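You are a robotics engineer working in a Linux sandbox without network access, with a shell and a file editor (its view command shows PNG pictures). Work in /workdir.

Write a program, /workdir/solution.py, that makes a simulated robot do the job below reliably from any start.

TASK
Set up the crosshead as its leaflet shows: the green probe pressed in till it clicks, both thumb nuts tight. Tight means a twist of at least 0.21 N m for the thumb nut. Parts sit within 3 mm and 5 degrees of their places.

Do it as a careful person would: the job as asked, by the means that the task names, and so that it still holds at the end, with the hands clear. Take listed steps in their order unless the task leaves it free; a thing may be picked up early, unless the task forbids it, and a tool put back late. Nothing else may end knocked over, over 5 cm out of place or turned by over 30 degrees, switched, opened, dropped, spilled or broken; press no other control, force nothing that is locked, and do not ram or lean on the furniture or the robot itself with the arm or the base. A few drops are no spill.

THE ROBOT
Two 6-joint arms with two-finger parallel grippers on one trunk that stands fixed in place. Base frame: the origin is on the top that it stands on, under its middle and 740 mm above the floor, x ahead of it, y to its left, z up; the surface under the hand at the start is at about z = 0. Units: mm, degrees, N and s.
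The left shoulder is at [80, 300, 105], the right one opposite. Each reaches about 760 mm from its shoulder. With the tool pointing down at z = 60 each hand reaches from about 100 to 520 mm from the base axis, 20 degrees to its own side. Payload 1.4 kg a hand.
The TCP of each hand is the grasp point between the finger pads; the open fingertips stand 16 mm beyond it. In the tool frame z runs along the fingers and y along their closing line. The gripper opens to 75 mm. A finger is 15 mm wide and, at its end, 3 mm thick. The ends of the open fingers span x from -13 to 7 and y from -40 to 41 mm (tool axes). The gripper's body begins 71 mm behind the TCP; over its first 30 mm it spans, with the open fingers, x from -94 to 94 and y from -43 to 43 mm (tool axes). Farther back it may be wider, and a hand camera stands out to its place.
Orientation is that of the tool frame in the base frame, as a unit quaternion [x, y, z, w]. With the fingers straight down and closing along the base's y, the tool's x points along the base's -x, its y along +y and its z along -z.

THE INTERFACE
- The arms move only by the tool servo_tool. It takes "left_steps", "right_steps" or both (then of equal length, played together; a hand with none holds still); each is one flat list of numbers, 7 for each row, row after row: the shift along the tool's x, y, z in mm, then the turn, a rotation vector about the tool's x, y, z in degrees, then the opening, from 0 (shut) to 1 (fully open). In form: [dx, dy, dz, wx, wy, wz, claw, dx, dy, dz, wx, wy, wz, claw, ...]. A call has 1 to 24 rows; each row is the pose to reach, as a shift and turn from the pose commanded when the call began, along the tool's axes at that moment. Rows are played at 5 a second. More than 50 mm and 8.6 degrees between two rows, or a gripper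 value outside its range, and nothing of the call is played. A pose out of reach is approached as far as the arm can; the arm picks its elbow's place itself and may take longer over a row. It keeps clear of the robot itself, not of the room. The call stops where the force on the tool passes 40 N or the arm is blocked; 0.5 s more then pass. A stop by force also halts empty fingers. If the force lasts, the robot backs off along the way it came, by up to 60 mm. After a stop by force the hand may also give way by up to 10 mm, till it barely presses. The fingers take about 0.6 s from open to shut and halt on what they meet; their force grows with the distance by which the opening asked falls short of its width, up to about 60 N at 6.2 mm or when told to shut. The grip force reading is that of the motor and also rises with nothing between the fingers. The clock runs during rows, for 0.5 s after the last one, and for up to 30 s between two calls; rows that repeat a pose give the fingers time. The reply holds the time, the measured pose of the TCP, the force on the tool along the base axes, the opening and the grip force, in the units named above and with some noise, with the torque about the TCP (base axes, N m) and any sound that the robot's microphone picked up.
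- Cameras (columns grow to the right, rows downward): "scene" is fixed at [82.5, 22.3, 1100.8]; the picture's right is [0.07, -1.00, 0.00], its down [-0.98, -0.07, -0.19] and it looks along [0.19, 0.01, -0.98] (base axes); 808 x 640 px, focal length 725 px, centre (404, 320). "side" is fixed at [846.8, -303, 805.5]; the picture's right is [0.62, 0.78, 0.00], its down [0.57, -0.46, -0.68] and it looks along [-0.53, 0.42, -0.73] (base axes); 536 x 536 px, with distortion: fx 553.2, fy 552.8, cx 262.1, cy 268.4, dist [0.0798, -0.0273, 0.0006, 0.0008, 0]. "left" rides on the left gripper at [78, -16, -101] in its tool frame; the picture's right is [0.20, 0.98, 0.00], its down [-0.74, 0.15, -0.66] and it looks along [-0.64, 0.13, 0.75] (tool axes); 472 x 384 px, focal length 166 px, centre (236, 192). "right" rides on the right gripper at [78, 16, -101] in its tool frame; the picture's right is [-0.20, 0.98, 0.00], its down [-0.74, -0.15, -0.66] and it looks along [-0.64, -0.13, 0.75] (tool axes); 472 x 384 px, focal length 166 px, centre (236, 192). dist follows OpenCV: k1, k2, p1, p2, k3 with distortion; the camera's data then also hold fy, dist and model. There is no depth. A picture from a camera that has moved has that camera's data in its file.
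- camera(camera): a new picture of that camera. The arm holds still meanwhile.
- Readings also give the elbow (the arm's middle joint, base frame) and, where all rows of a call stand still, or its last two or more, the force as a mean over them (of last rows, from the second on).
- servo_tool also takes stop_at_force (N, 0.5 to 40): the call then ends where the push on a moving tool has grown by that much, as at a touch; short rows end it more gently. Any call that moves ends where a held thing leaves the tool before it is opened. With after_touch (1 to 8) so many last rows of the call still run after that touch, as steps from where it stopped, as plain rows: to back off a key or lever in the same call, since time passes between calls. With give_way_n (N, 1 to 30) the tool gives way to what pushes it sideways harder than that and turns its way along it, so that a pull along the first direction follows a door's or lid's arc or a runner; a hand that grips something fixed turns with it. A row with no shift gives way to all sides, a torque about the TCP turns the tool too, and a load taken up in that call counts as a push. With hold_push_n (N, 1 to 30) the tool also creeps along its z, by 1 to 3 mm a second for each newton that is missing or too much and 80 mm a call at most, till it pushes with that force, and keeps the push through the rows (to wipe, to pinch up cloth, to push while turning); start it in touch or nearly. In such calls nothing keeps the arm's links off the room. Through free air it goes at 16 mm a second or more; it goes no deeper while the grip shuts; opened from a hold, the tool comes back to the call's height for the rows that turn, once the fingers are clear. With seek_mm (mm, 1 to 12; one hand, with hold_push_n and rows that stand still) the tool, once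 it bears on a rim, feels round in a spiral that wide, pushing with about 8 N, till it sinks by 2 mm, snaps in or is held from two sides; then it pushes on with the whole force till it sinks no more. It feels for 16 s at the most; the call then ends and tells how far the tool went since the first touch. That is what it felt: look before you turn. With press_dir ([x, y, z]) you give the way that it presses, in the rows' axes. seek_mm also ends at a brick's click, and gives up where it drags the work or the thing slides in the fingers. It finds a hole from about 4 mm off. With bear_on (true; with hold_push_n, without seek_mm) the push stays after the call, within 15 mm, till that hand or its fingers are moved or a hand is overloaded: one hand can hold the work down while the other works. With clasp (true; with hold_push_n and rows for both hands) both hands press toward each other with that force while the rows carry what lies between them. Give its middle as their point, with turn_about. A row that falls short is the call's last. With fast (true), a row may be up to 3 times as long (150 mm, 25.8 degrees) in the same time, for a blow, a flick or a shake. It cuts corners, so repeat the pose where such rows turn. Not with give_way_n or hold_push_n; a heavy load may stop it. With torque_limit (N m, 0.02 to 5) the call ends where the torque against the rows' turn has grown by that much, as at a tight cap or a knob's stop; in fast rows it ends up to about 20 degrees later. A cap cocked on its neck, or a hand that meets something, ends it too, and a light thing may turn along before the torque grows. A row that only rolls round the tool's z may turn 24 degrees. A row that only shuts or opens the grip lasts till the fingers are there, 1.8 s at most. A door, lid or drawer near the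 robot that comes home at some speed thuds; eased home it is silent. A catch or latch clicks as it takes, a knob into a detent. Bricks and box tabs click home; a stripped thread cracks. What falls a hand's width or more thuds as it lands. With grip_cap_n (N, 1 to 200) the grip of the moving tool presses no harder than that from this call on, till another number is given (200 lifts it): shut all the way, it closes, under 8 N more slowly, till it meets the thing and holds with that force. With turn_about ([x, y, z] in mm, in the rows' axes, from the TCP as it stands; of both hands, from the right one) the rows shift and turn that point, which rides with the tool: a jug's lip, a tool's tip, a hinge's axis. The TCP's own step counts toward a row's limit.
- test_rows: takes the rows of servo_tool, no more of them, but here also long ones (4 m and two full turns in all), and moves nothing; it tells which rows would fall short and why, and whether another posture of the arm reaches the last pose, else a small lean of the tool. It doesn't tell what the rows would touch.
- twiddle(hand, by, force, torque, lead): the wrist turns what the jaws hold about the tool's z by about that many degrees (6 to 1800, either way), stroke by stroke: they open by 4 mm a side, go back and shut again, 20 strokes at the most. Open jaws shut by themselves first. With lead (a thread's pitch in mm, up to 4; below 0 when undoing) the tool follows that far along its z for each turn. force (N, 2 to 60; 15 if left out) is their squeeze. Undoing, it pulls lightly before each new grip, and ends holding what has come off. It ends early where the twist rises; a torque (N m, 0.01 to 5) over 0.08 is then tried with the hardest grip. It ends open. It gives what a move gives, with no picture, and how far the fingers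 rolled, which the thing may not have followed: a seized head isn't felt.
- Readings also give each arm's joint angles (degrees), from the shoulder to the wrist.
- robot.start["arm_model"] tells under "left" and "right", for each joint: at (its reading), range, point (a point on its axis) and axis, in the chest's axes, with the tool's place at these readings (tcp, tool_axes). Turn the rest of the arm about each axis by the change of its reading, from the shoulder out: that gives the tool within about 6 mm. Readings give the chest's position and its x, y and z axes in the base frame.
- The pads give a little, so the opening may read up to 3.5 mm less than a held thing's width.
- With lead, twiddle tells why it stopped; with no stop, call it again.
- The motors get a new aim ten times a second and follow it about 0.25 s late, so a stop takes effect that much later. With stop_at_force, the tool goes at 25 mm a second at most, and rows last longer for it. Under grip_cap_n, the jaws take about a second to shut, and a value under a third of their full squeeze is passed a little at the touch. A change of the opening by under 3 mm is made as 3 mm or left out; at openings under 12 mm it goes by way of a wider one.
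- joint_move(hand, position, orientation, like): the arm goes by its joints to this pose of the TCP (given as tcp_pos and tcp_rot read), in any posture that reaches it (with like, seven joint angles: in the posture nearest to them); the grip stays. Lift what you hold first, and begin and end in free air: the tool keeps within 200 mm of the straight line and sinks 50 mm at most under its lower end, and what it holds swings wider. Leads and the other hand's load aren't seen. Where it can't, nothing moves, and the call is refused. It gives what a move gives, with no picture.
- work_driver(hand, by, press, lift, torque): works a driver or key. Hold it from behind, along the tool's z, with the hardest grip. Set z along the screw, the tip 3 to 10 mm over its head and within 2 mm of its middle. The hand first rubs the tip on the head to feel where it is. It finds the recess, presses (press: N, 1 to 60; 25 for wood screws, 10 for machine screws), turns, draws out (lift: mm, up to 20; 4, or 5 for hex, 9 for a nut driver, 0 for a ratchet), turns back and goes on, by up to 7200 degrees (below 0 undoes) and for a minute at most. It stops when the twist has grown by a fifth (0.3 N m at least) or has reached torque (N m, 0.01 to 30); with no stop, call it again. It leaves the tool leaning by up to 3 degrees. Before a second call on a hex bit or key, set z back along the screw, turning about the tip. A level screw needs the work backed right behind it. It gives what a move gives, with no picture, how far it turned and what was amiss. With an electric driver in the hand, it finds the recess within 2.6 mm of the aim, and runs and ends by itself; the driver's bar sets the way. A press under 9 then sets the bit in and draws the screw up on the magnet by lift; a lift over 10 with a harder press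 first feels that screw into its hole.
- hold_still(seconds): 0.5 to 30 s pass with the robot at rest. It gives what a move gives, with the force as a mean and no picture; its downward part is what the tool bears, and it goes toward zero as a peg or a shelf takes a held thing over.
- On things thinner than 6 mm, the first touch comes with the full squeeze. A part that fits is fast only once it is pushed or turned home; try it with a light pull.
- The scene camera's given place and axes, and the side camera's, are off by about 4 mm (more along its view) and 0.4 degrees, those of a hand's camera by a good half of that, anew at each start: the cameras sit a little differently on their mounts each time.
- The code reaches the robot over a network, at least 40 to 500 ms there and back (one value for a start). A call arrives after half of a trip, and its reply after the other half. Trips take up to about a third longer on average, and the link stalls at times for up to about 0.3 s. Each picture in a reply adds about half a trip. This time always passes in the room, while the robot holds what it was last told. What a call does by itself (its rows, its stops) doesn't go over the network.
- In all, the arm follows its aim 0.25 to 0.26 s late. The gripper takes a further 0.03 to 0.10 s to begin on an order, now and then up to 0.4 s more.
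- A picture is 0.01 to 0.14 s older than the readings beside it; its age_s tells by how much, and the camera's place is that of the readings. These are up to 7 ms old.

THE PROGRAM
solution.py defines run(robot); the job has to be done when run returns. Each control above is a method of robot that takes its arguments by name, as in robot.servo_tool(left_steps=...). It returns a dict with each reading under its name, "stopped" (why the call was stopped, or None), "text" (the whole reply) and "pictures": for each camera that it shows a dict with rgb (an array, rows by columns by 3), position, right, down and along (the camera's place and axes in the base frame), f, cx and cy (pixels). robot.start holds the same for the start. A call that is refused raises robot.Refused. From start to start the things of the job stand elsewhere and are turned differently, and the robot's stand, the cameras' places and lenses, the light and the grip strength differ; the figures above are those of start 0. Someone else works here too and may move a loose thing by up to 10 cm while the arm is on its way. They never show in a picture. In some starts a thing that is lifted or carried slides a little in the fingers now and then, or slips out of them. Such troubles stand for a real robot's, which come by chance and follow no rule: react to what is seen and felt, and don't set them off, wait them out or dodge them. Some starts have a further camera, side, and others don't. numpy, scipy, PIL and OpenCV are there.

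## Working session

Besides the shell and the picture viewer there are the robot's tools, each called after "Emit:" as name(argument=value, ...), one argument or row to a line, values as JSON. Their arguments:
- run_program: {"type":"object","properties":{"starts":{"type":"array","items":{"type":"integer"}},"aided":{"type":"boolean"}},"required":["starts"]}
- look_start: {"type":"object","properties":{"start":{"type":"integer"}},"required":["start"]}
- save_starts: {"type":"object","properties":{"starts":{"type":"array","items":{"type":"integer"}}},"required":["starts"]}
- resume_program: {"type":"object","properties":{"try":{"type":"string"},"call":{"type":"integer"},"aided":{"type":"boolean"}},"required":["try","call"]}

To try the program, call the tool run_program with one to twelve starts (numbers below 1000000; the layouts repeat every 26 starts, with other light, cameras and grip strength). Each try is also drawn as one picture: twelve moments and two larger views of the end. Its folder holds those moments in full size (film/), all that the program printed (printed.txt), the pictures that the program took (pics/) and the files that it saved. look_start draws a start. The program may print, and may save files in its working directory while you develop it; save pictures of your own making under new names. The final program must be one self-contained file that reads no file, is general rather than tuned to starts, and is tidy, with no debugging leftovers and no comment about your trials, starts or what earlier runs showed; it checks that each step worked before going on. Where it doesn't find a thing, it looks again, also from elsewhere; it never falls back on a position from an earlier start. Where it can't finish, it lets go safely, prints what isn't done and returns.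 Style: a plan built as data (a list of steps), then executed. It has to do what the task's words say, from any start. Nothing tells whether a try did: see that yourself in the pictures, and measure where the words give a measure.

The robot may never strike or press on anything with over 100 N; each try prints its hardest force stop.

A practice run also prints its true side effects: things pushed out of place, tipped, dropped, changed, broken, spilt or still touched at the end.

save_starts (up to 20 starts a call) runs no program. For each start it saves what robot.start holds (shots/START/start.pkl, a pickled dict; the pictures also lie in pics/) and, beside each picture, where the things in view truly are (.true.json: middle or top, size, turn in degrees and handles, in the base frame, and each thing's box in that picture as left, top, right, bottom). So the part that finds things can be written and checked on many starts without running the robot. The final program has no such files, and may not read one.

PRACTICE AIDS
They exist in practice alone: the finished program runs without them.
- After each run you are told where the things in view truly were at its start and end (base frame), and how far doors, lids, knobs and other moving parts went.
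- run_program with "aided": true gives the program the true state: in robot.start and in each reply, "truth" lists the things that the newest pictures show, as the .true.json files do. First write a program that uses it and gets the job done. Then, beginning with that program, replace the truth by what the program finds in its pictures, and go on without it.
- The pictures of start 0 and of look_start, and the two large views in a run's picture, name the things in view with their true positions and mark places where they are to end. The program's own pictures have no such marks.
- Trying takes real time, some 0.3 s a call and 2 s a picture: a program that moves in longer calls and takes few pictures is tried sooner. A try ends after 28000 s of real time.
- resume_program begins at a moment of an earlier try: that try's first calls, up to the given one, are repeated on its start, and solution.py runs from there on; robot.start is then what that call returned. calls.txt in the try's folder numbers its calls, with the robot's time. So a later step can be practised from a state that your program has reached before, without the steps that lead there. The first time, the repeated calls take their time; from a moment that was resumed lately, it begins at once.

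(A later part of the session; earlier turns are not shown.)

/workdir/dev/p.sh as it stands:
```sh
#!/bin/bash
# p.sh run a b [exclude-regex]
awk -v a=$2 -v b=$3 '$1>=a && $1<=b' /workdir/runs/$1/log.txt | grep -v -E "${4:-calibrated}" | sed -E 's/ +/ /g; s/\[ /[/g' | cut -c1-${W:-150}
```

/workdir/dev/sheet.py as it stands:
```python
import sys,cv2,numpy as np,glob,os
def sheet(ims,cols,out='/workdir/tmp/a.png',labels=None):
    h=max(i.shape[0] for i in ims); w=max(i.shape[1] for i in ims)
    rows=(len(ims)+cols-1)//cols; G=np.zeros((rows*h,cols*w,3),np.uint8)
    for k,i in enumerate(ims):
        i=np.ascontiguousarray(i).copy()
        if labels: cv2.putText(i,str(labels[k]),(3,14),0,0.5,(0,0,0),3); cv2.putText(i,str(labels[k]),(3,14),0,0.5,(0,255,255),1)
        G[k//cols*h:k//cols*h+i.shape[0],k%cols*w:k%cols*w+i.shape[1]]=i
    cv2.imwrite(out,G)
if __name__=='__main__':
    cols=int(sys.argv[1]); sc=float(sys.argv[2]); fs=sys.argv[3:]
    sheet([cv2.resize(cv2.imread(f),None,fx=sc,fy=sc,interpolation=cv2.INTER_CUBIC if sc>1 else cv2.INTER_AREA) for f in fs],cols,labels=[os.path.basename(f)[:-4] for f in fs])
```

```bash
cd /workdir; W=420 dev/p.sh 044_start148 295 430 "calibrated|option|swept|#" | grep -E "found|TROUBLE|hold|TRUTH" | sed -E "s/\('([a-z]+)', /(\1 /g"; cat src/f_survey.py
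```

```text
295 t510 TROUBLE the heater slipped out of the fingers
302 t528 TRUTH cartridge heater [137. -138. 7.] 85
302 t528 found 7 of 7 (probe 1.07, [466.0, -303.0]) (nut 1.04, [515.0, -294.0]) (collar 1.03, [525.0, -197.0]) (collar 1.03, [237.0, -338.0]) (nut 1.03, [432.0, -197.0]) (plate 1.03, [154.0, -191.0]) (heater 0.62, [706.0, -421.0])
302 t528 hold heater right 13.04 tilt 60 [6. 0. 44.76] 15 bank 0.17
305 t546 TROUBLE the heater is not where it was seen
310 t560 found 7 of 7 (probe 1.07, [466.0, -303.0]) (nut 1.04, [515.0, -294.0]) (collar 1.03, [525.0, -197.0]) (collar 1.03, [237.0, -338.0]) (nut 1.03, [432.0, -197.0]) (plate 1.02, [154.0, -191.0]) (heater 0.6, [129.0, -106.0])
338 t630 TRUTH cartridge heater [142. -101. 7.] 85
338 t630 found 7 of 7 (probe 1.07, [466.0, -303.0]) (heater 1.05, [144.0, -70.0]) (nut 1.04, [515.0, -294.0]) (collar 1.03, [525.0, -196.0]) (collar 1.03, [237.0, -338.0]) (nut 1.03, [432.0, -197.0]) (plate 1.03, [154.0, -191.0])
338 t630 hold heater left 10.33 tilt 110 [3.1 0. 45.17] -105 bank 0.00
351 t662 TRUTH cartridge heater [142. -100. 35.] 86
359 t680 TRUTH cartridge heater [196. 27. 39.] 85
367 t691 hold heater right 18.74 tilt -45 [-5.3 0. 45.3] -200 -210 bank 0.00
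372 t712 TRUTH cartridge heater [195. 26. 7.] 85
377 t718 TROUBLE the heater is not where it was seen
383 t736 found 7 of 7 (probe 1.07, [466.0, -303.0]) (nut 1.04, [515.0, -294.0]) (collar 1.03, [525.0, -197.0]) (collar 1.03, [237.0, -338.0]) (nut 1.03, [432.0, -197.0]) (plate 1.03, [154.0, -191.0]) (heater 0.96, [213.0, 23.0])
384 t736 hold heater right 4.16 tilt 35 [2.28 0. 43.15] 60 10 bank -0.00
388 t751 TROUBLE the heater is not where it was seen
394 t768 found 7 of 7 (probe 1.07, [466.0, -303.0]) (nut 1.04, [515.0, -294.0]) (collar 1.03, [525.0, -197.0]) (nut 1.03, [432.0, -197.0]) (collar 1.03, [237.0, -338.0]) (plate 1.03, [154.0, -191.0]) (heater 0.43, [784.0, 55.0])
397 t776 found 7 of 7 (probe 1.07, [466.0, -303.0]) (nut 1.04, [515.0, -294.0]) (collar 1.03, [525.0, -197.0]) (nut 1.03, [432.0, -197.0]) (collar 1.03, [237.0, -338.0]) (plate 1.03, [154.0, -191.0]) (heater 0.45, [785.0, 55.0])
398 t776 found 7 of 7 (probe 1.07, [466.0, -303.0]) (nut 1.04, [515.0, -294.0]) (collar 1.03, [525.0, -197.0]) (nut 1.03, [432.0, -197.0]) (collar 1.03, [237.0, -338.0]) (plate 1.03, [154.0, -191.0]) (heater 0.45, [785.0, 55.0])
401 t790 found 7 of 7 (probe 1.07, [466.0, -303.0]) (nut 1.04, [515.0, -294.0]) (collar 1.03, [525.0, -197.0]) (nut 1.03, [432.0, -197.0]) (collar 1.03, [237.0, -338.0]) (plate 1.03, [154.0, -191.0]) (heater 0.5, [785.0, 55.0])
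404 t802 found 7 of 7 (probe 1.07, [466.0, -303.0]) (nut 1.04, [515.0, -294.0]) (collar 1.03, [525.0, -197.0]) (nut 1.03, [432.0, -197.0]) (collar 1.03, [237.0, -338.0]) (plate 1.03, [154.0, -191.0]) (heater 0.5, [785.0, 55.0])
406 t806 TRUTH crosshead leaflet [676. -173. 133.] 0
406 t806 found 7 of 7 (probe 1.07, [466.0, -303.0]) (nut 1.04, [515.0, -294.0]) (collar 1.03, [525.0, -197.0]) (nut 1.03, [432.0, -197.0]) (collar 1.03, [237.0, -338.0]) (plate 1.03, [154.0, -191.0]) (heater 0.5, [785.0, 55.0])
408 t811 found 7 of 7 (probe 1.07, [466.0, -303.0]) (nut 1.04, [515.0, -294.0]) (collar 1.03, [525.0, -197.0]) (nut 1.03, [432.0, -197.0]) (collar 1.03, [237.0, -338.0]) (plate 1.03, [154.0, -191.0]) (heater 0.5, [785.0, 55.0])
410 t815 found 7 of 7 (probe 1.07, [466.0, -303.0]) (nut 1.04, [515.0, -294.0]) (collar 1.03, [525.0, -197.0]) (nut 1.03, [432.0, -197.0]) (collar 1.03, [237.0, -338.0]) (plate 1.03, [154.0, -191.0]) (heater 0.5, [785.0, 55.0])
415 t831 found 7 of 7 (probe 1.07, [466.0, -303.0]) (nut 1.04, [515.0, -294.0]) (collar 1.03, [525.0, -197.0]) (nut 1.03, [432.0, -197.0]) (collar 1.03, [237.0, -338.0]) (plate 1.03, [154.0, -191.0]) (heater 0.5, [785.0, 55.0])
417 t835 found 7 of 7 (probe 1.07, [466.0, -303.0]) (nut 1.04, [515.0, -294.0]) (collar 1.03, [525.0, -197.0]) (nut 1.03, [432.0, -197.0]) (collar 1.03, [237.0, -338.0]) (plate 1.03, [154.0, -191.0]) (heater 0.5, [785.0, 55.0])
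419 t840 found 7 of 7 (probe 1.07, [466.0, -303.0]) (nut 1.04, [515.0, -294.0]) (collar 1.03, [525.0, -197.0]) (nut 1.03, [432.0, -197.0]) (collar 1.03, [237.0, -338.0]) (plate 1.03, [154.0, -191.0]) (heater 0.5, [785.0, 55.0])
421 t844 found 7 of 7 (probe 1.07, [466.0, -303.0]) (nut 1.04, [515.0, -294.0]) (collar 1.03, [525.0, -197.0]) (nut 1.03, [432.0, -197.0]) (collar 1.03, [237.0, -338.0]) (plate 1.03, [154.0, -191.0]) (heater 0.5, [785.0, 55.0])
423 t848 found 7 of 7 (probe 1.07, [466.0, -303.0]) (nut 1.04, [515.0, -294.0]) (collar 1.03, [525.0, -197.0]) (nut 1.03, [432.0, -197.0]) (collar 1.03, [237.0, -338.0]) (plate 1.03, [154.0, -191.0]) (heater 0.5, [785.0, 55.0])
425 t852 found 7 of 7 (probe 1.07, [466.0, -303.0]) (nut 1.04, [515.0, -294.0]) (collar 1.03, [525.0, -197.0]) (nut 1.03, [432.0, -197.0]) (collar 1.03, [237.0, -338.0]) (plate 1.03, [154.0, -191.0]) (heater 0.64, [453.0, -289.0])
426 t852 hold heater right 6.17 tilt 32 [1.89 0. 48.96] -55 10 bank 0.00
428 t863 TROUBLE the heater is not where it was seen
# ---------------------------------------------------------------- finding things by their colours

TABLE_COLOUR = np.array([0.66, 1.0, 0.83], np.float32)
BACKDROPS = ("table", "ground", "dim")
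STANDING, LEANING = np.eye(4), pose(about(1, 36))
LYING = {"heater": pose(about(1, 84.5), (-29, 0, 4.6)), "guider": pose(about(1, 90), (-20, 0, 14.8)),
         "probe": pose(about(1, 90), (-23, 0, 6.8))}


def ramp(x, low, high):
    return np.clip((x - low) / (high - low), 0, 1)


def colour_maps(view, covered=()):
    """How much each pixel looks like each material; spheres in `covered` blank out the arms."""
    r, g, b = np.moveaxis(view.rgb, -1, 0)
    table = (g > 1.25 * r) & (g > 1.05 * b) & (g < 2 * r)
    glare = ramp(np.minimum(r, g), 205, 235) * ramp(b / (r + 1), 0.97, 0.88)
    typical = np.median(view.rgb[table], 0) if table.any() else 100 * TABLE_COLOUR
    r, g, b = np.moveaxis(view.rgb / typical * TABLE_COLOUR + 0.02, -1, 0)
    grey = (r + g + b) / 3
    solid, warm, blue = ramp(r / g, 0.74, 0.86), ramp(b / r, 0.9, 0.76), ramp(b / g, 1.15, 1.35)
    green = ramp(b / g, 0.76, 0.68) * ramp(r / g, 0.76, 0.66)
    plain = solid * (1 - warm) * (1 - blue)
    brightest = cv2.dilate(grey, np.ones((7, 7)))
    maps = {"solid": solid, "warm": np.maximum(warm * solid, glare), "blue": blue, "green": green,
            "table": (1 - solid) * (1 - blue) * (1 - green), "cold": 1 - warm * ramp(grey, 0.5, 1),
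            "steel": plain * ramp(grey, 0.6, 0.9), "black": solid * (1 - warm) * ramp(grey, 1.5, 1.2),
            "white": solid * ramp(b / r, 0.6, 0.72) * ramp(grey, 0.9, 1.2),
            "hole": ramp(grey / brightest, 0.85, 0.6), "shade": ramp(grey / brightest, 0.9, 0.75),
            "face": ramp(grey / brightest, 0.55, 0.75)}
    maps["dim"], maps["ground"] = 1 - maps["white"], maps["table"] + 0.8 * blue
    seen = np.ones(grey.shape, np.float32)
    for x, y, z, radius in covered:
        point = carry(inverse(view.T), (x, y, z))
        if point[2] > radius:
            cv2.circle(seen, np.round(view.pixels(point)).astype(int), int(radius * view.focal[0] / point[2]), 0, -1)
    seen[[0, -1]] = seen[:, [0, -1]] = 0
    return {name: (m * seen + 0.5 * (1 - seen) * (name in BACKDROPS)).astype(np.float32) for name, m in maps.items()}


def circles(z, *radii):
    return np.vstack([r * spokes(12) + z * UP for r in radii])


def border(z, a, b):
    return np.vstack([lattice((-a, a), np.linspace(-b, b, 5), [z]), lattice(np.linspace(-a, a, 5), (-b, b), [z])])


@dataclass
class Look:
    """How a thing looks when it rests in one way: zones of (material, points, share expected)."""

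    kind: str
    zones: list
    rest: np.ndarray = field(default_factory=lambda: STANDING)
    yaws: tuple = (0,)
    stride: float = 1.2


LOOKS = [
    Look("sleeve", [("steel", circles(40, 17, 24), 1), ("ground", circles(40, 32), 0.7), ("hole", circles(30, 1), 0.7)]),
    Look("guider", [("warm", circles(20, 7, 13), 0.9), ("ground", circles(20, 20), 0.7), ("face", circles(20, 13), 0.9),
                    ("shade", circles(28, 5), 0.8)]),
    Look("ring", [("warm", circles(16, 18.5, 24), 1), ("ground", circles(16, 32), 0.7), ("cold", circles(16, 4, 11), 0.8)]),
    Look("carrier", [("black", circles(22, 19, 24), 1), ("ground", circles(14, 35), 0.9), ("shade", circles(22, 14), 0.4)]),
    Look("die", [("steel", circles(17, 13), 0.9), ("steel", circles(26, 5), 0.9), ("ground", circles(17, 21), 0.8)]),
    Look("heater", [("white", circles(58, 1, 5.5), 1), ("face", circles(58, 1), 1), ("dim", circles(56, 12.5), 0.7),
                    ("ground", circles(50, 16), 0.45)]),
    Look("probe", [("green", circles(46, 1, 4), 1), ("warm", circles(24, 14), 0.55)], flat(0, 0, 0, 22)),
    Look("plate", [("black", lattice((-53, -30, -18, 18, 30, 53), (-15, 15), [10]), 1), ("ground", border(5, 64, 28), 0.9),
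                   ("ground", circles(5, 4), 0.8)], yaws=range(0, 180, 6), stride=3),
    Look("collar", [("steel", circles(9, 7.7), 0.9), ("hole", circles(9, 1), 1), ("ground", circles(9, 15), 0.8)]),
    Look("nut", [("warm", circles(14, 7, 12), 1), ("face", circles(14, 7, 11), 1), ("hole", circles(14, 1), 1),
                 ("ground", circles(14, 20), 0.7)]),
    Look("heater", [("white", lattice([-4], (-4, 4), (41, 47, 54)), 1), ("solid", lattice([-4], [0], (4, 12, 20, 28)), 0.8),
                    ("ground", lattice([0], (-9.5, 9.5), (2, 12, 22)), 0.9), ("ground", lattice([0], (-13, 13), (42, 54)), 0.9),
                    ("ground", lattice([0], (-3, 3), (-6, 65)), 0.9)], LYING["heater"], range(0, 360, 8), 2),
]
FALLEN_LOOKS = [
    Look("guider", [("warm", lattice([-9], (-7, 7), (4, 12, 19)), 1), ("warm", lattice([-4], [0], (26, 31, 36)), 0.9),
                    ("ground", lattice([0], (-20, 20), (4, 15)), 0.8), ("ground", lattice([0], (-12, 12), (34, 42)), 0.9),
                    ("ground", lattice([0], (-6, 6), (-8, 50)), 0.8)], LYING["guider"], range(0, 360, 8), 2),
    Look("probe", [("green", lattice([-4], (-3, 3), (28, 35, 42)), 0.9), ("solid", lattice([-2], [0], (6, 12, 18)), 0.5),
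                   ("ground", lattice([0], (-12, 12), (8, 28, 42)), 0.9), ("ground", lattice([0], (-3, 3), (-6, 53)), 0.9)],
         LYING["probe"], range(0, 360, 8), 2),
]
BLOCK_LOOK = Look("block", [("steel", lattice((-52, -27, 27, 52), (-52, -25, 25, 52), [TOP]), 1), ("blue", border(10, 67, 79), 0.5),
                            ("table", border(10, 100, 94), 0.8), ("face", border(TOP, 54, 54), 1)], yaws=range(0, 180, 5), stride=4)
RACK_LOOK = Look("rack", [("warm", lattice((-12, 12), np.linspace(-98, 98, 8), [44]), 1), ("table", border(30, 34, 116), 0.8)],
                 yaws=range(0, 180, 4), stride=5)
LEAFLET_LOOK = Look("leaflet", [("white", lattice([0], np.linspace(-200, 200, 9), (8, 50)), 0.8),
                                ("table", lattice([0], np.linspace(-200, 200, 9), (-10, -25)), 0.9),
                                ("table", lattice([0], (-235, -222, 222, 235), (5, 20, 35)), 0.9),
                                ("hole", lattice([0], np.linspace(-190, 190, 20), np.linspace(20, 160, 8)), 0.12)],
                    LEANING, range(0, 360, 3), 8)


def likeness(view, maps, look, places, yaw):
    """Of many places on the table, those where a thing of this look may stand, with their scores."""
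    scores, eye = np.ones(len(places)), inverse(view.T)
    for material, points, share in look.zones:
        local = carry(flat(0, 0, yaw) @ look.rest, points) @ eye[:3, :3].T
        value = sample(maps[material], view.pixels(carry(eye, places)[:, None] + local)).mean(1) / share
        scores = scores * (np.minimum(value, 1) + 0.1 * value) / 1.1
        places, scores = places[scores > 0.25], scores[scores > 0.25]
        if not len(places):
            break
    return places, scores


def spot(view, maps, look, count=8):
    """The best places for a look, as (score, pose), best first."""
    material, points, _ = look.zones[0]
    anchor = carry(look.rest, points[0])
    rows, columns = np.nonzero(maps[material] > 0.5)
    hits = view.on_level(np.c_[columns, rows].astype(float), anchor[2])
    hits = hits[(np.abs(hits[:, 0] - 350) < 550) & (np.abs(hits[:, 1]) < 1100)]
    cells = np.round(hits[:, :2] / look.stride) @ (1, 1j)
    hits = hits[np.unique(cells, return_index=True)[1]]
    hits = hits[near_table(view, maps, hits, look)]
    found = []
    for yaw in look.yaws if len(hits) else ():
        places, scores = likeness(view, maps, look, hits - about(2, yaw) @ anchor, yaw)
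        found += [(score, place, yaw) for score, place in zip(scores, places)]
    best = []
    for score, place, yaw in sorted(found, key=lambda f: -f[0]):
        T = flat(place[0], place[1], yaw) @ look.rest
        if all(norm(T[:2, 3] - other[:2, 3]) > 15 for _, other in best):
            best.append((score, T))
        if len(best) == count:
            break
    return best


def near_table(view, maps, points, look):
    """Which points show close enough to the table's colour to be the rim of a thing."""
    away = cv2.distanceTransform((maps["ground"] < 0.75).astype(np.uint8), cv2.DIST_L2, 3)
    return sample(away, view.project(points)) * norm(points - view.T[:3, 3], axis=1) / view.focal[0] < 15 + 8 * look.stride


def blank(view, maps, thing):
    """Takes a known thing out of the colour maps, but for the block's base, against which parts still show."""
    for piece in thing.shape.pieces[:1 if thing.kind == "leaflet" else None]:
        if piece[:, 2].max() > 10 or thing.kind != "block":
            outline = cv2.convexHull(view.project(carry(thing.T, piece)).round().astype(np.int32))
            for name, m in maps.items():
                cv2.fillConvexPoly(m, outline, 0.7 * (name in BACKDROPS))


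def spot_parts(view, maps, looks, hiders):
    """What may be loose parts of these looks."""
    for look in looks:
        shape, spread = SHAPES[look.kind], np.array([3, 3, 0, 0, 0, 5 * (len(look.yaws) > 1)])
        for score, T in spot(view, maps, look, 14):
            options = dict(pivot=pose(p=T[:3, 3]), others=hiders)
            fit = fit_shape(view, shape, T, spread, **options)
            if score > 0.6 > fit.agreement:
                fit = search_shape(view, shape, T, spread, shifts(T, 4, 1), 0.8, 2, reaches=(1.5, 1.5), **options)
            yield Thing(look.kind, shape, fit.T, trust=score * min(1, fit.agreement / 0.7))


def shows_bare(view, maps, part, hiders):
    """Whether a view shows bare table where a part should be."""
    look = next(look for look in LOOKS + FALLEN_LOOKS if look.kind == part.kind and lying(look.rest) == lying(part.T))
    points = (carry(part.T, look.zones[0][1])[:, None] + circles(0, 0, 6)[11:]).reshape(-1, 3)
    uv = view.project(points)
    if not view.inside(uv).all() or sample(maps["table"], uv).mean() < 0.9:
        return False
    return not view.hidden(points[::13], hiders, 5).any()


def overlap(a, b):
    """Whether two things stand too close to be both real."""
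    inner = carry(inverse(a.T) @ b.T, (b.shape.hull - b.shape.middle) * 0.7 + b.shape.middle)
    return a.shape.distance(inner).min() < 0 or norm((a.place - b.place)[:2]) < (32 if a.kind == b.kind else 15)
```

```bash
cd /workdir; ls runs/044_start148/pics | sed -n '60,110p' | tr '\n' ' '; python dev/sheet.py 4 1 runs/044_start148/f104.jpg runs/044_start148/f112.jpg runs/044_start148/f114.jpg runs/044_start148/f115.jpg runs/044_start148/f116.jpg runs/044_start148/f117.jpg runs/044_start148/f118.jpg runs/044_start148/f106.jpg; cat dev/lib.py | head -60
```

```text
090_right.png 092_right.json 092_right.png 099_right.json 099_right.png 102_right.json 102_right.png 104_right.json 104_right.png 113_right.json 113_right.png 117_right.json 117_right.png 120_right.json 120_right.png 122_right.json 122_right.png 129_right.json 129_right.png 131_right.json 131_right.png 133_right.json 133_right.png 139_right.json 139_right.png 143_right.json 143_right.png 146_right.json 146_right.png 148_right.json 148_right.png 154_right.json 154_right.png 157_right.json 157_right.png 159_right.json 159_right.png 164_right.json 164_right.png 169_right.json 169_right.png 175_left.json 175_left.png 177_left.json 177_left.png 183_left.json 183_left.png 186_left.json 186_left.png 188_left.json 188_left.png import glob as _g, sys as _s
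_s.path.insert(0,'/workdir/dev')
for _f in sorted(_g.glob('/workdir/src/*.py')): exec(compile(open(_f).read(),_f,'exec'))
def dbg(*a): pass
def dbg_fit(*a): pass
import pickle, json, os, glob, time
from sheet import sheet
from x1 import truth, start, loadlog, loadpics
np.set_printoptions(precision=2,suppress=True,linewidth=200)
def overlay(view,items,centre=None,half=40,k=5):
    """items: (shape,T,colour)"""
    c=view.project(carry(items[0][1],UP*items[0][0].height/2)) if centre is None else centre
    M=np.array([[k,0,k*(half-c[0])],[0,k,k*(half-c[1])]],float)
    im=cv2.warpAffine((255*(np.clip(view.rgb,0,255)/255)**.75).astype(np.uint8)[:,:,::-1].copy(),M,(int(2*half*k),int(2*half*k)),flags=cv2.INTER_CUBIC)
    for sh,T,col in items:
        o=Outline(view,sh,T,[(a,b) for a,b,_ in items if b is not T])
        if len(o.points):
            for p in o.at(T)[0]@M[:,:2].T+M[:,2]: cv2.circle(im,tuple(np.round(p*4).astype(int)),5,col,-1,cv2.LINE_AA,2)
    return im
def loadstate(run,k,s=None):
    import re
    s=int(re.search(r'start(\d+)',run).group(1)) if s is None else s
    import types
    class R: pass
    try: R.start=start(s)
    except Exception: R.start=None
    R.Refused=Exception
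    R.test_rows=staticmethod(lambda **k:{'text':''})
    d=dict(SHAPES,BLOCK=BLOCK,RACK=RACK,POST=POST,LEAFLET=LEAFLET,ARM_BASE=ARM_BASE,robot=R,reply=R.start,table=None)
    G=globals()
    class U(pickle.Unpickler):
        def persistent_load(s,k): return d[k]
        def find_class(s,m,n): return G[n] if n in G and n in('Job','Arm','Thing','Chain','Sighting','Seat','Shape','Hold','Step') else super().find_class(m,n)
    return U(open(f'/workdir/runs/{run}/state_{k}.pkl','rb')).load()[0]
def picture_of(run,f,_c={}):
    if run not in _c:
        _c[run]=[(fn,json.load(open(fn))) for fn in sorted(glob.glob(run+'/pics/*[t].json')) if 'true' not in fn]
    c=[(fn,P) for fn,P in _c[run] if norm(np.array(P['position'])-f['given'])<1e-3]
    if not c: return None
    fn,P=c[0]; P=dict(P,rgb=cv2.imread(fn[:-4]+'png')[:,:,::-1].copy())
    return View(P,f['cam'],[(Jaws(f['width']),f['tool'])])
```

View /workdir/tmp/a.png

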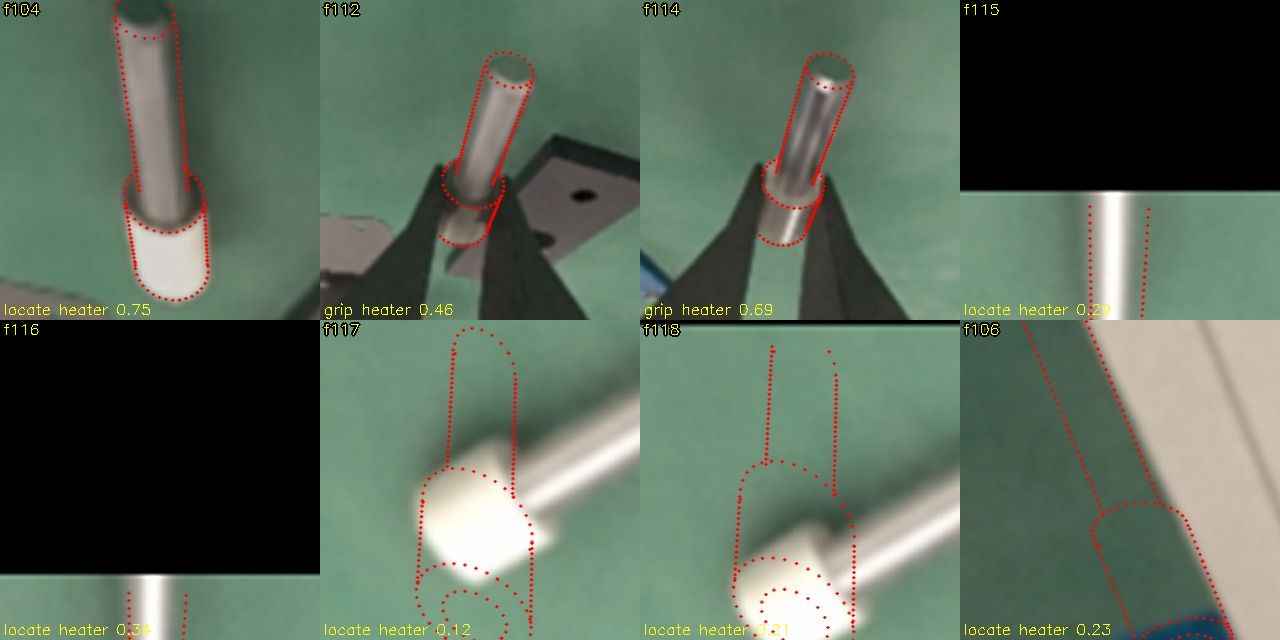

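```bash
cd /workdir; W=190 dev/p.sh 044_start141 0 16 "calibrated|option|found"; echo; W=190 dev/p.sh 044_start148 0 16 "calibrated|option|found"; echo;  W=190 dev/p.sh 044_start139 90 104 "calibrated|option|found"; echo; W=190 dev/p.sh 044_start149 595 610 "calibrated|option|found"; echo; W=190 dev/p.sh 044_start136 680 712 "calibrated|option|found"
```

```text
0 t0 STATE 0 call 0
0 t0 unfold [40.00 40.00 40.00]
1 t7 swept left [-75.95 -35.14 87.94 80.61 89.74 -0.9 ] [0.75 -0.06 0.26 0.59 0.46 0.7 ] [-2.46 1.49 1.69] False
1 t7 unfold [40.00 40.00 40.00]
2 t12 swept right [-74.84 -35.29 88.41 80.99 90.32 -0.09] [-0.36 0.09 -0.21 -0.19 -0.12 -0.11] [-0.78 0.89 -1.42] False
2 t12 STATE 1 call 2
3 t12 block [0.94 0.72 0.89 0.68] [1.00 0.09 0.00 0.61]
3 t12 rack 1.01 [478.46 -385.67] 176.00
3 t12 leaflet 1.05 [598.95 -139.46] 0.00
3 t12 STATE 2 call 3
4 t12 STATE 3 call 4
5 t23 STOPPED stopped in row 22 (left hand): the arm was blocked; the commanded pose is now the measured one
5 t23 swept left [-0.01 -14.91 56.95 -29.62 90.82 1.22] [0.57 0.08 0.04 0.24 0.15 0.54] [2.23 1.45 -0.65] False
6 t27 swept right [38.41 -27.82 104.86 74.41 110.39 32.91] [0.03 0.57 -0.2 -0.14 0.71 0.27] [-1.6 1.61 -0.48] False
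7 t27 #1 locate block agree 0.96 n 272
8 t30 swept right [-20.1 -38.94 121.97 66.88 48.31 -51.19] [-0.58 0.2 -0.08 0.23 -0.11 -0.75] [0.84 0.33 1.06] False
9 t30 #2 locate block agree 0.99 n 247
10 t33 swept right [14.85 -11.25 95.75 79.65 58.78 -63.41] [0.11 0.48 -0.54 0.16 0.76 -0.2 ] [-0.95 -0.01 -0.38] False
11 t33 TRUTH crosshead leaflet [681. -141. 133.] 0
11 t33 #3 locate block agree 0.93 n 197
12 t37 swept right [76.31 -26.52 114.68 74.17 139.14 64.67] [0.06 -0.2 0.51 0.25 0.71 0.65] [0.69 2.95 2.38] False
13 t37 #4 locate block agree 0.97 n 256
14 t40 swept right [30.58 8.39 74.36 80.18 101.07 26.49] [-0.04 0.41 -0.54 0.36 -0.06 -0.21] [-0.23 -3.14 -1.42] False
15 t40 #5 locate block agree 0.93 n 183
16 t42 swept right [18.01 -40.01 123.71 46.74 89.02 -3.85] [-1.02 -0.13 0.24 -0.29 -0.79 -0.94] [-0.97 1.61 0.25] False

0 t0 STATE 0 call 0
0 t0 unfold [40.00 40.00 40.00]
1 t6 swept left [-74.69 -35.38 88.37 80.91 90.51 -0.1 ] [-0.51 0.18 -0.17 0.29 -0.36 -0.1 ] [-0.91 -0.9 -0.73] False
1 t6 unfold [40.00 40.00 40.00]
2 t12 swept right [-75.1 -34.96 87.98 80.65 90.19 -0.35] [-0.1 -0.24 0.22 0.15 0.01 0.15] [-0.71 -1.6 0.9 ] False
2 t12 STATE 1 call 2
3 t12 block [0.94 0.65 0.89 0.65] [1.00 0.00 0.00 0.20]
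3 t12 rack 1.01 [465.3 -388.86] 4.00
3 t12 leaflet 1.11 [575.12 -170.93] 0.00
3 t12 STATE 2 call 3
4 t12 STATE 3 call 4
5 t22 swept left [-0.06 -14.71 56.91 -30.3 89.55 -0.2 ] [0.08 0.14 -0.33 0.16 -0.06 0.14] [1.66 -0.97 0.11] False
6 t26 swept right [40.19 -29.78 105.68 76.55 112. 34.99] [0.37 0.3 0. -0.1 0.13 0.2 ] [-0.74 -0.78 -0.94] False
7 t26 #1 locate block agree 0.91 n 254
8 t30 swept right [-23.86 -40.38 122.09 69.14 44.42 -51.38] [0.15 -0.1 0.2 -0.41 -0.07 -0.12] [-0.89 0.28 0.54] False
9 t30 TRUTH crosshead leaflet [679. -175. 133.] 0
9 t30 #2 locate block agree 0.82 n 252
10 t33 swept right [7.83 1. 84.04 79.87 54.34 -67.27] [0.4 0.47 -0.55 0.43 0.51 0.07] [-0.16 1.04 -0.06] False
11 t33 #3 locate block agree 0.89 n 161
12 t38 swept right [77.49 -27.14 114.89 75.75 136.53 71.39] [0.41 -0.15 0.26 -0.01 0.38 0.68] [0.29 1.03 1.13] False
13 t38 #4 locate block agree 0.83 n 264
14 t42 swept right [16.01 -45.83 116.19 60.48 70.07 -14.78] [-0.19 0.17 -0.07 0.01 -0.38 -0.28] [-0.7 -0.26 -0.63] False
15 t42 #5 locate block agree 0.89 n 213
16 t46 swept right [30.14 6.69 76.12 78.13 97.62 29.58] [0.21 0.34 -0.43 0.4 0.27 0.25] [-0.2 0.82 -0.88] False

90 t163 sank [1.59 0.01 -8.4 ] [-0.01 -0.39 -2.28 0.14 -0.05 -0.05]
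92 t165 sank [1.85 -0.61 -9.08] [0.36 -0.28 -4.63 0.09 0.09 0.01]
93 t165 TRUTH brass guider [325. 125. 94.] 1
93 t165 #33 locate block agree 0.89 n 151
93 t165 stopped at [0.89 0.45 3.01] [0.1 0. ]
97 t169 TRUTH brass guider [325. 125. 90.] 0
97 t169 #34 locate block agree 0.90 n 178
97 t169 #35 inspect guider agree 0.80 n 102
97 t169 verified guider 0.80 102 -0.25 [0.80 0.73 0.36 0.35 0.19]
97 t169 STATE 7 call 97
97 t169 hold ring left 3.10 tilt 10 [-0.69 0. 3.96] -10 -80 bank 0.00
98 t174 swept left [2.26 50.08 31.68 77.39 89.05 -8.25] [-0.31 0.55 -0.25 5.53 -0.22 0.14] [22.65 -0.26 5.27] False
98 t174 TROUBLE the left arm fell short: it was held back
101 t180 swept left [-75.49 -35.28 88.51 80.58 88.77 -0.83] [0.32 -0.13 -0.09 0.46 1.55 0.87] [1.62 0.01 -0.91] False
102 t186 swept right [-74.93 -35.37 88.41 80.84 89.92 -0.28] [-0.11 -0.04 0.19 0.11 -0.08 -0.32] [0.01 0.9 -0.81] False
103 t186 hold ring left 3.98 tilt 15 [-0.32 0. 4.42] -10 -70 bank 0.00
104 t194 swept right [0.85 -15.47 57. -29.92 90.19 -0.56] [-0.53 0.69 -0.05 -0.44 -0.25 0.33] [-5.61 1.49 1. ] False

602 t807 TROUBLE the right hand was held back
605 t811 swept right [27.02 65.46 24.49 32.21 91.91 14.86] [0.07 1.5 -1.14 1.06 -0.01 -0.08] [1.85 1.81 12.74] False
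607 t819 swept right [-75.11 -34.45 87.49 81.18 88.84 -0.83] [-0.07 0.12 -0.14 0.55 0.78 0.75] [2.71 -0.75 0.83] False
608 t824 swept left [-75.28 -35.25 88.29 80.85 90.18 0.55] [-0.19 0.09 -0.26 0.33 0. -0.18] [-0.97 -0.12 -0.54] False
609 t824 hold nut right 24.73 tilt 50 [4.66 0. 9.71] 15 bank 0.17
610 t831 swept left [-0.1 -15.08 57.17 -30.13 89.75 -0.18] [0.2 0.47 -0.71 -0.01 0.2 -0.16] [-0.15 -0.27 -0.27] False

680 t1126 dragged [6.39 -2.43 -1.88]
681 t1129 dragged [6.77 0.04 3.31]
684 t1137 swept right [-75.01 -34.95 87.79 81.07 90.42 0.46] [-0.26 -0. 0.32 0.08 -0.82 -0.52] [-0.88 -0.23 0.79] False
685 t1142 swept left [-74.37 -34.62 87.77 81.11 90.56 0.12] [-0.83 -0.5 0.23 0.1 -0.46 -0.1 ] [0.44 0.98 0.09] False
686 t1142 TRUTH thumb nut [685. -195. 7.] 0
686 t1142 hold nut right 19.69 tilt 45 [3.89 0. 9.39] 45 bank -0.17
687 t1149 swept left [0.01 -14.78 56.65 -30.17 89.59 -0.4 ] [-0.19 -0.17 0.08 -0.08 -0.22 0.32] [-0.66 -0.93 1.06] False
689 t1155 swept right [12.55 44.55 54.66 38.15 74.15 -30.21] [0.01 0.71 -0.73 0.02 -0.46 -0.14] [-1.15 1.58 -0.04] False
690 t1155 #186 locate nut agree 0.99 n 62
690 t1155 sighted nut [684.66 -196.57 0.72] [685.57 -196.35 0.02] 0.99
691 t1158 swept right [6.31 59.02 45.09 34.98 69.93 -34.86] [-0.19 0.18 -0.36 0.02 -0.13 -0.04] [-0.69 -0.69 -4.14] False
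693 t1160 at grasp [-0.54 -0.21 -0.69 -0.12 -0.13 -0.08] [0.5 0.7 0.5]
694 t1161 shut 26.80 53.70 [-1.47 0.19 -0.7 -0.16 -0.03 0.14] [-3.02 -0.2 0.39]
695 t1163 STOPPED stopped in row 3 (right hand): the held thing left the tool; the commanded pose is now the measured one
695 t1163 TROUBLE the nut slipped out of the fingers
698 t1166 anchored False [6.48 61.41 31. 47.29 70.22 -34.51] [6.57 61.77 30.37 47.63 70.37 -34.32]
700 t1173 swept right [-74.41 -34.61 87.4 81.35 91.29 0.88] [-0.69 -0.2 0.18 0.18 -0.94 -0.49] [-1.11 -0.65 1.24] False
701 t1178 swept left [-75.76 -35.12 87.56 81.46 89.98 -0.12] [0.17 -0.36 0.78 -0.21 -0.08 0.56] [-2.55 -1.54 1.48] False
702 t1178 TRUTH thumb nut [684. -199. 7.] 0
702 t1178 hold nut right 24.44 tilt 45 [3.89 0. 9.39] 40 bank -0.17
703 t1185 swept left [0.86 -14.47 56.51 -29.81 90.25 -0.08] [-0.59 -0.54 0.69 -0.62 -0.32 0.67] [3.62 -1.7 -0. ] False
705 t1191 swept right [12.77 43.37 56.52 36.43 77.37 -26.36] [0.13 0.4 -0.22 -0.27 0.04 -0.1 ] [0.05 0.32 1.94] False
706 t1191 #187 locate nut agree 1.00 n 64
706 t1191 sighted nut [683.88 -200.39 0.38] [684.43 -200.32 0.01] 1.00
707 t1194 swept right [6.84 56.29 50.26 30.76 74.11 -30.5 ] [-0.28 0.64 -0.91 0.61 -0.34 -0.25] [-0.43 -0.89 -2.13] False
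710 t1196 at grasp [0.35 -0.32 0.31 -0.25 0.23 0.15] [-4. -1.8 -0.5]
711 t1198 shut 27.20 53.80 [-0.82 -0. 0.98 -0.22 -0.09 -0.05] [0.21 0.09 0.02]
```

```bash
cd /workdir; cat src/d_kinematics.py; cat src/h_work.py
```

```text
# ---------------------------------------------------------------- the arm's build

SHOULDER_OUT, UPPER_ARM, FOREARM, WRIST = 20.0, 264.0, np.array([-60.0, 0.0, 245.0]), 74.0
HAND = np.array([44.05, 0.0, 166.3])
OPENING = 75.0
MOVING_JOINTS = [0, 1, 3, 4, 5, 6]


class Chain:
    """Forward and inverse kinematics of one arm, for one posture or many."""

    def __init__(self, start, side):
        model = start["arm_model"][side]
        self.sign = float(np.sign(model["axis"][0][2]))
        self.base = np.round([*model["point"][0][:2], start["chest position"][2]])
        self.range = np.array(model["range"])[MOVING_JOINTS].T
        self.low, self.high = self.range.copy()  # as far as plans may go

    def links(self, q):
        """The shoulder, elbow and wrist points and the tool's pose."""
        q = np.moveaxis(np.asarray(q, float), -1, 0)
        turn = about(2, self.sign * q[0])
        shoulder = self.base + SHOULDER_OUT * turn[..., 0]
        elbow = shoulder + UPPER_ARM * (turn @ about(1, q[1]))[..., 2]
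        wrist = elbow + turn @ about(1, q[1] + q[2]) @ FOREARM
        pitched = turn @ about(1, q[1] + q[2] + q[3])
        R = pitched @ about(0, self.sign * (q[4] - 90)) @ about(2, self.sign * q[5])
        return shoulder, elbow, wrist, pose(R, wrist + WRIST * pitched[..., 2] + R @ HAND)

    def forward(self, q):
        return self.links(q)[3]

    def backward(self, T):
        """The joint angles for a tool pose; NaN where the arm is too short."""
        R = T[..., :3, :3]
        x, y, z = np.moveaxis(T[..., :3, 3] - R @ HAND - self.base, -1, 0)
        turn = np.degrees(np.arctan2(y, x))
        M = about(2, -turn) @ R
        yaw = np.degrees(np.arcsin(np.clip(-M[..., 1, 2], -1, 1)))
        pitch = (np.degrees(np.arctan2(M[..., 0, 2], M[..., 2, 2])) + 45) % 360 - 45
        rest = about(0, -yaw) @ about(1, -pitch) @ M
        roll = np.degrees(np.arctan2(rest[..., 1, 0], rest[..., 0, 0]))
        out = np.hypot(x, y) - SHOULDER_OUT - WRIST * np.sin(np.radians(pitch))
        up = z - WRIST * np.cos(np.radians(pitch))
        fore = norm(FOREARM)
        cosine = (out ** 2 + up ** 2 - UPPER_ARM ** 2 - fore ** 2) / (2 * UPPER_ARM * fore)
        bend = np.arccos(np.where(np.abs(cosine) < 1, cosine, np.nan))
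        lean = np.degrees(np.arctan2(out, up) - np.arctan2(fore * np.sin(bend), UPPER_ARM + fore * np.cos(bend)))
        elbow = np.degrees(bend + np.arctan2(-FOREARM[0], FOREARM[2]))
        return np.stack([self.sign * turn, lean, elbow, pitch - lean - elbow,
                         90 + self.sign * yaw, self.sign * roll], -1)

    def slack(self, q):
        """Degrees left to the nearest end of a joint's range or to a straight elbow."""
        room = np.minimum(np.minimum(q - self.low, self.high - q).min(-1), (q[..., 2] - 16) / 3)
        return np.where(np.isnan(room), -90.0, room)

    def self_gap(self, q):
        """Roughly how far the hand keeps from where the robot would halt it for its own or the parked arm."""
        shoulder, elbow, wrist, T = self.links(q)
        neighbour = self.base[:2] * (1, -1)
        gaps = [norm(wrist[..., :2] - neighbour, axis=-1) - 130]
        for x, y, z, radius in ((80, 18 * self.sign, -138, 41), (-34, 0, -82, 97)):
            centre = (T @ (x, y, z, 1))[..., :3]
            gaps += [to_segment(centre, shoulder, elbow) - radius - 35,
                     to_segment(centre, self.base * (1, 1, 0), self.base) - radius - 33,
                     norm(centre[..., :2], axis=-1) - radius, norm(centre[..., :2] - neighbour, axis=-1) - radius - 50]
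        return np.min(gaps, 0)


TIP = 16.0
FINGER = np.array([(-66, -94, 13, 38), (-52, -94, 12, 30), (-40, -62, 11, 22), (-20, -38, 9, 14),
                   (0, -20, 7.5, 7.5), (TIP, -6, 6.5, 3)])  # z, back edge, front edge, thickness
FINGER_EDGES = [((5.6, 2.7, 16), (6.1, 7.4, -12), 12), ((-5.2, 0, 16), (-19.2, 0, 0), 8),
                ((-19.2, 0, 0), (-26.9, 0, -12), 5), ((5.6, 0, 16), (5.6, 2.7, 16), 2), ((5.6, 0, 16), (-5.2, 0, 16), 4)]


class Jaws:
    """The palm and the fingers at some opening, as a shape in the tool's frame."""

    middle, reach = np.array([-35.0, 0.0, -45.0]), 110.0

    def __init__(self, opening):
        self.half = opening / 2

    @staticmethod
    def profile(z):
        return [np.interp(z, FINGER[:, 0], FINGER[:, k]) for k in (1, 2, 3)]

    def distance(self, points):
        x, y, z = np.moveaxis(points, -1, 0)
        back, front, thickness = self.profile(z)
        out = np.abs(y) - self.half
        across = np.where(z < FINGER[0, 0], np.abs(y) - 45, np.maximum(-out, out - thickness))
        return np.maximum.reduce([0.75 * (back - x), x - front, across, z - TIP, -100 - z])

    def spheres(self, camera_side):
        """Spheres (x, y, z, r) that hold the whole hand with its camera."""
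        found = [(x, y, -86, 25) for x in (-76, -42, -8) for y in (-27, 0, 27)]
        found += [(6, y, -76, 12) for y in (-30, -10, 10, 30)]
        found += [(-44, 0, -120, 38), (-44, 0, -160, 42), (74, 16 * camera_side, -105, 28)]
        found += [(x, 0.2 * x * camera_side, -114, 12) for x in (12, 30, 48)]
        for z in (14.5, 11, 6, 0, -7, -15, -25, -37, -51):
            back, front, thickness = self.profile(z)
            r = thickness / 2
            found += [(x, side * (self.half + r), z, r + (14.5 - z) / 20)
                      for x in np.linspace(back + r, front - r, 5) for side in (1, -1)]
        return np.array(found, float)


class Fingertips(Jaws):
    """The fingers' outline near their ends, as the hand's camera sees it."""

    def distance(self, points):
        return np.full(points.shape[:-1], 1e3)

    def edges(self, eye):
        points, tangents = [], []
        for (a, b, count), side in itertools.product(FINGER_EDGES, (1, -1)):
            a, b = (np.add((a, b), (0, self.half, 0)) * (1, side, 1))
            points.append(a + (np.arange(count)[:, None] + 0.5) / count * (b - a))
            tangents += [unit(b - a)] * count
        return np.vstack(points), np.array(tangents), np.zeros(len(tangents))


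def tool_turn(tilt, heading):
    """The tool's axes with a level closing line, the fingers leaning by `tilt` toward `heading`."""
    return about(2, heading) @ about(1, 180 - np.asarray(tilt, float))
# ---------------------------------------------------------------- seating parts and turning nuts

PECKS = [(0, 0), (0, 0), (1.3, 0), (-1.3, 0), (0, 1.1), (0, -1.1), (2.6, 0), (-2.6, 0), (0, 0),
         (1.3, 1.1), (-1.3, -1.1), (1.3, -1.1), (-1.3, 1.1), (4, 0), (-4, 0)]
CLICKS = {"snap", "click"}
PITCH = 1.25    # of the studs' thread
NUT_GRIP = 7.0  # how much lower than for carrying a nut is gripped for turning
TIGHT = 0.45    # N m, well over the least that is asked, as it is felt through the joints


@dataclass(frozen=True)
class Seat:
    """Where a part belongs in the block's frame. The other heights count from there."""

    kind: str
    place: tuple
    entry: float       # where the part meets its hole or stud
    rise: float        # where it hangs clear over everything
    rest: float = 0.0  # where it comes to rest before it is pressed or screwed home

    def frame(self, block):
        return block @ flat(*self.place[:2], 90, self.place[2])


@dataclass
class Hold:
    """A way to move a part: the arm, the tool's pose in the part's frame, and the part's stance at either end."""

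    cost: float
    arm: Arm
    thing: Thing
    grip: np.ndarray
    take: np.ndarray
    put: np.ndarray = None


class Insertion:
    """Brings a held part over its seat, finds the way in by light touches, and pushes it home."""

    def __init__(self, job, seat, hold):
        self.job, self.seat, self.arm, self.block = job, seat, hold.arm, job.block.T
        self.turn = pose(seat.frame(self.block)[:3, :3].T @ hold.put[:3, :3])
        self.drift = np.array([2.3 * hold.grip[0, 2], 0])  # a part that lands slides on, as the wrist gives

    @property
    def frame(self):
        return self.seat.frame(self.block) @ self.turn

    @property
    def foot(self):
        return carry(inverse(self.frame), self.arm.foot)

    def aim(self, x, y, height):
        return self.frame @ flat(x, y, 0, height) @ inverse(self.arm.grip)

    def look(self, learn=False):
        if self.arm.guessing:
            raise Trouble(f"the hand met something over the {self.seat.kind}'s seat")
        view, self.block = self.job.see_block(self.arm, learn)
        return view

    def touch(self, spot, reach):
        """Comes down on a spot near the seat's axis, and follows the part down for as long as it sinks."""
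        arm, seat, (x, y) = self.arm, self.seat, spot - self.drift
        if self.foot[2] < seat.entry + 2:
            arm.line(self.aim(*self.foot[:2], seat.entry + 5), 6, free=False)
        if norm(self.foot[:2] - (x, y)) > 1.5:
            arm.line(self.aim(x, y, seat.entry + 5))
        arm.settle(self.aim(x, y, seat.entry + 2.5), arm.grip[:3, 3])
        dbg("above", x, y, self.foot - seat.entry * UP)
        arm.line(self.aim(x, y, seat.entry - reach), 2, free=False)
        dbg("peck", self.foot - seat.entry * UP, arm.load(arm.foot))
        if self.foot[2] > seat.entry - 1:
            self.drift = np.clip(self.drift + 0.4 * (self.foot[:2] - spot - 0.4 * self.drift), -2.5, 2.5)
        for _ in range(8):
            before = self.foot[2]
            if seat.rest + 1 < before < seat.entry - 3.5:
                stride = min(2 * (seat.entry - before), 20)
                arm.line(self.aim(*self.foot[:2], max(before - stride, seat.rest - 3)), 4, free=False)
            if before - self.foot[2] < 2:
                arm.bear(arm.foot, 5)
            dbg("sank", self.foot - seat.entry * UP, arm.load(arm.foot))
            if before - self.foot[2] < 0.7 or self.foot[2] < seat.rest - 8 or arm.guessing:
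                break

    def run(self):
        """Ends with the part home, or so far in that it slides home once it is let go."""
        job, seat, arm = self.job, self.seat, self.arm
        job.travel(arm, self.aim(0, 0, seat.rise))
        job.check_grip(arm, self.look(learn=True))
        arm.line(self.aim(0, 0, seat.entry + 4), 4)
        self.look()
        # A shallow seat shows only by feel: against the height felt in the touch before, the first one beside it.
        shallow, rim = seat.entry - seat.rest < 4, -np.inf
        home = max(min(seat.rest + 3.5, (seat.rest + seat.entry) / 2), seat.entry - 7)
        for count, spot in enumerate(np.array([(0, 4.2)] * shallow + PECKS, float)):
            self.touch(spot, 3.5 if count else 4.5)
            sank = self.foot[2] < rim - 1.1
            view = self.look()
            dbg("stopped at", self.foot, self.drift)
            if self.foot[2] < seat.rest - 6:
                raise Trouble(f"the {seat.kind} finds nothing to rest on")
            if sank if shallow else self.foot[2] < home:
                arm.bear(arm.foot, 1)
                return
            on_rim = abs(self.foot[2] - seat.entry) < 5
            job.check_grip(arm, view, self.frame[2, 3] + seat.entry + 0.7 if on_rim else None)
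            rim = self.foot[2] if on_rim and abs(self.foot[2] - seat.entry) < 3 else -np.inf
            dbg("slid", self.foot - seat.entry * UP)
        raise Trouble(f"the {seat.kind} does not go in")


class Wrench:
    """A hand that stands over a nut and turns it in strokes about the upright, between two headings."""

    def __init__(self, arm, place, tilt, first, last):
        self.arm, self.place, self.tilt, self.first, self.last = arm, place, tilt, first, last
        self.middle, self.gripped = (first + last) / 2, False

    @property
    def heading(self):
        return self.middle + wrap(bearing(self.arm.pose[:, 1]) - 90 - self.middle)

    @property
    def twist(self):
        return -self.arm.load(self.place)[5]

    def swing(self, heading, pace):
        headings = np.linspace(self.heading, heading, int(abs(heading - self.heading) / pace) + 2)[1:]
        return self.arm.follow(self.arm.posture(grasp("nut", self.place, self.tilt, headings)), free=False, fast=True)

    def swing_open(self, heading):
        self.arm.set_opening(46)
        self.arm.anchor()
        if self.swing(heading, 22):
            raise Trouble("the hand met something by the nut")

    def regrip(self, force):
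        """Lets go, swings back, by whole flats of the nut if it can, and grips; returns whether it has the nut."""
        back = self.first + 2 - self.heading
        heading = self.heading + (back // 45 * 45 if self.gripped and back > 45 else back - 2)
        self.swing_open(heading)
        self.arm.settle(grasp("nut", self.place, self.tilt, heading), tolerance=1.5)
        self.gripped = True
        self.arm.set_opening(0, grip_cap_n=force)
        return 25 < self.arm.width < 32

    def turn(self, degrees, pace):
        """Turns clockwise as far as asked or as the stroke goes; returns how far."""
        before = self.heading
        self.swing(max(before - degrees, self.last), pace)
        return before - self.heading

    def tighten(self, drag):
        """One stroke with the full grip; returns whether the twist beyond the joints' drag came to stay high."""
        if not self.regrip(200):
            raise Trouble("the fingers missed the nut")
        twists = [0.13] * 3
        while self.heading > self.last + 3 and min(twists[-3:]) < TIGHT and len(twists) < 150:
            if max(twists[-2:]) < 0.1:
                self.turn(12, 4)
            else:
                self.arm.bear(self.place, 0, drag + min(twists[-1] + 0.3, TIGHT + 0.2), rows=2)
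            if self.arm.guessing:
                return twists[-1] > 0.75 * TIGHT
            twists.append(self.twist - drag)
            dbg("twist", self.heading, self.arm.width, twists[-1], self.arm.reply[self.arm.side + "_wrist_torque"][2])
        self.arm.bear(self.place)
        return min(twists[-3:]) >= TIGHT

    def leave(self):
        self.swing_open(self.middle)
        self.arm.withdraw(30)
```

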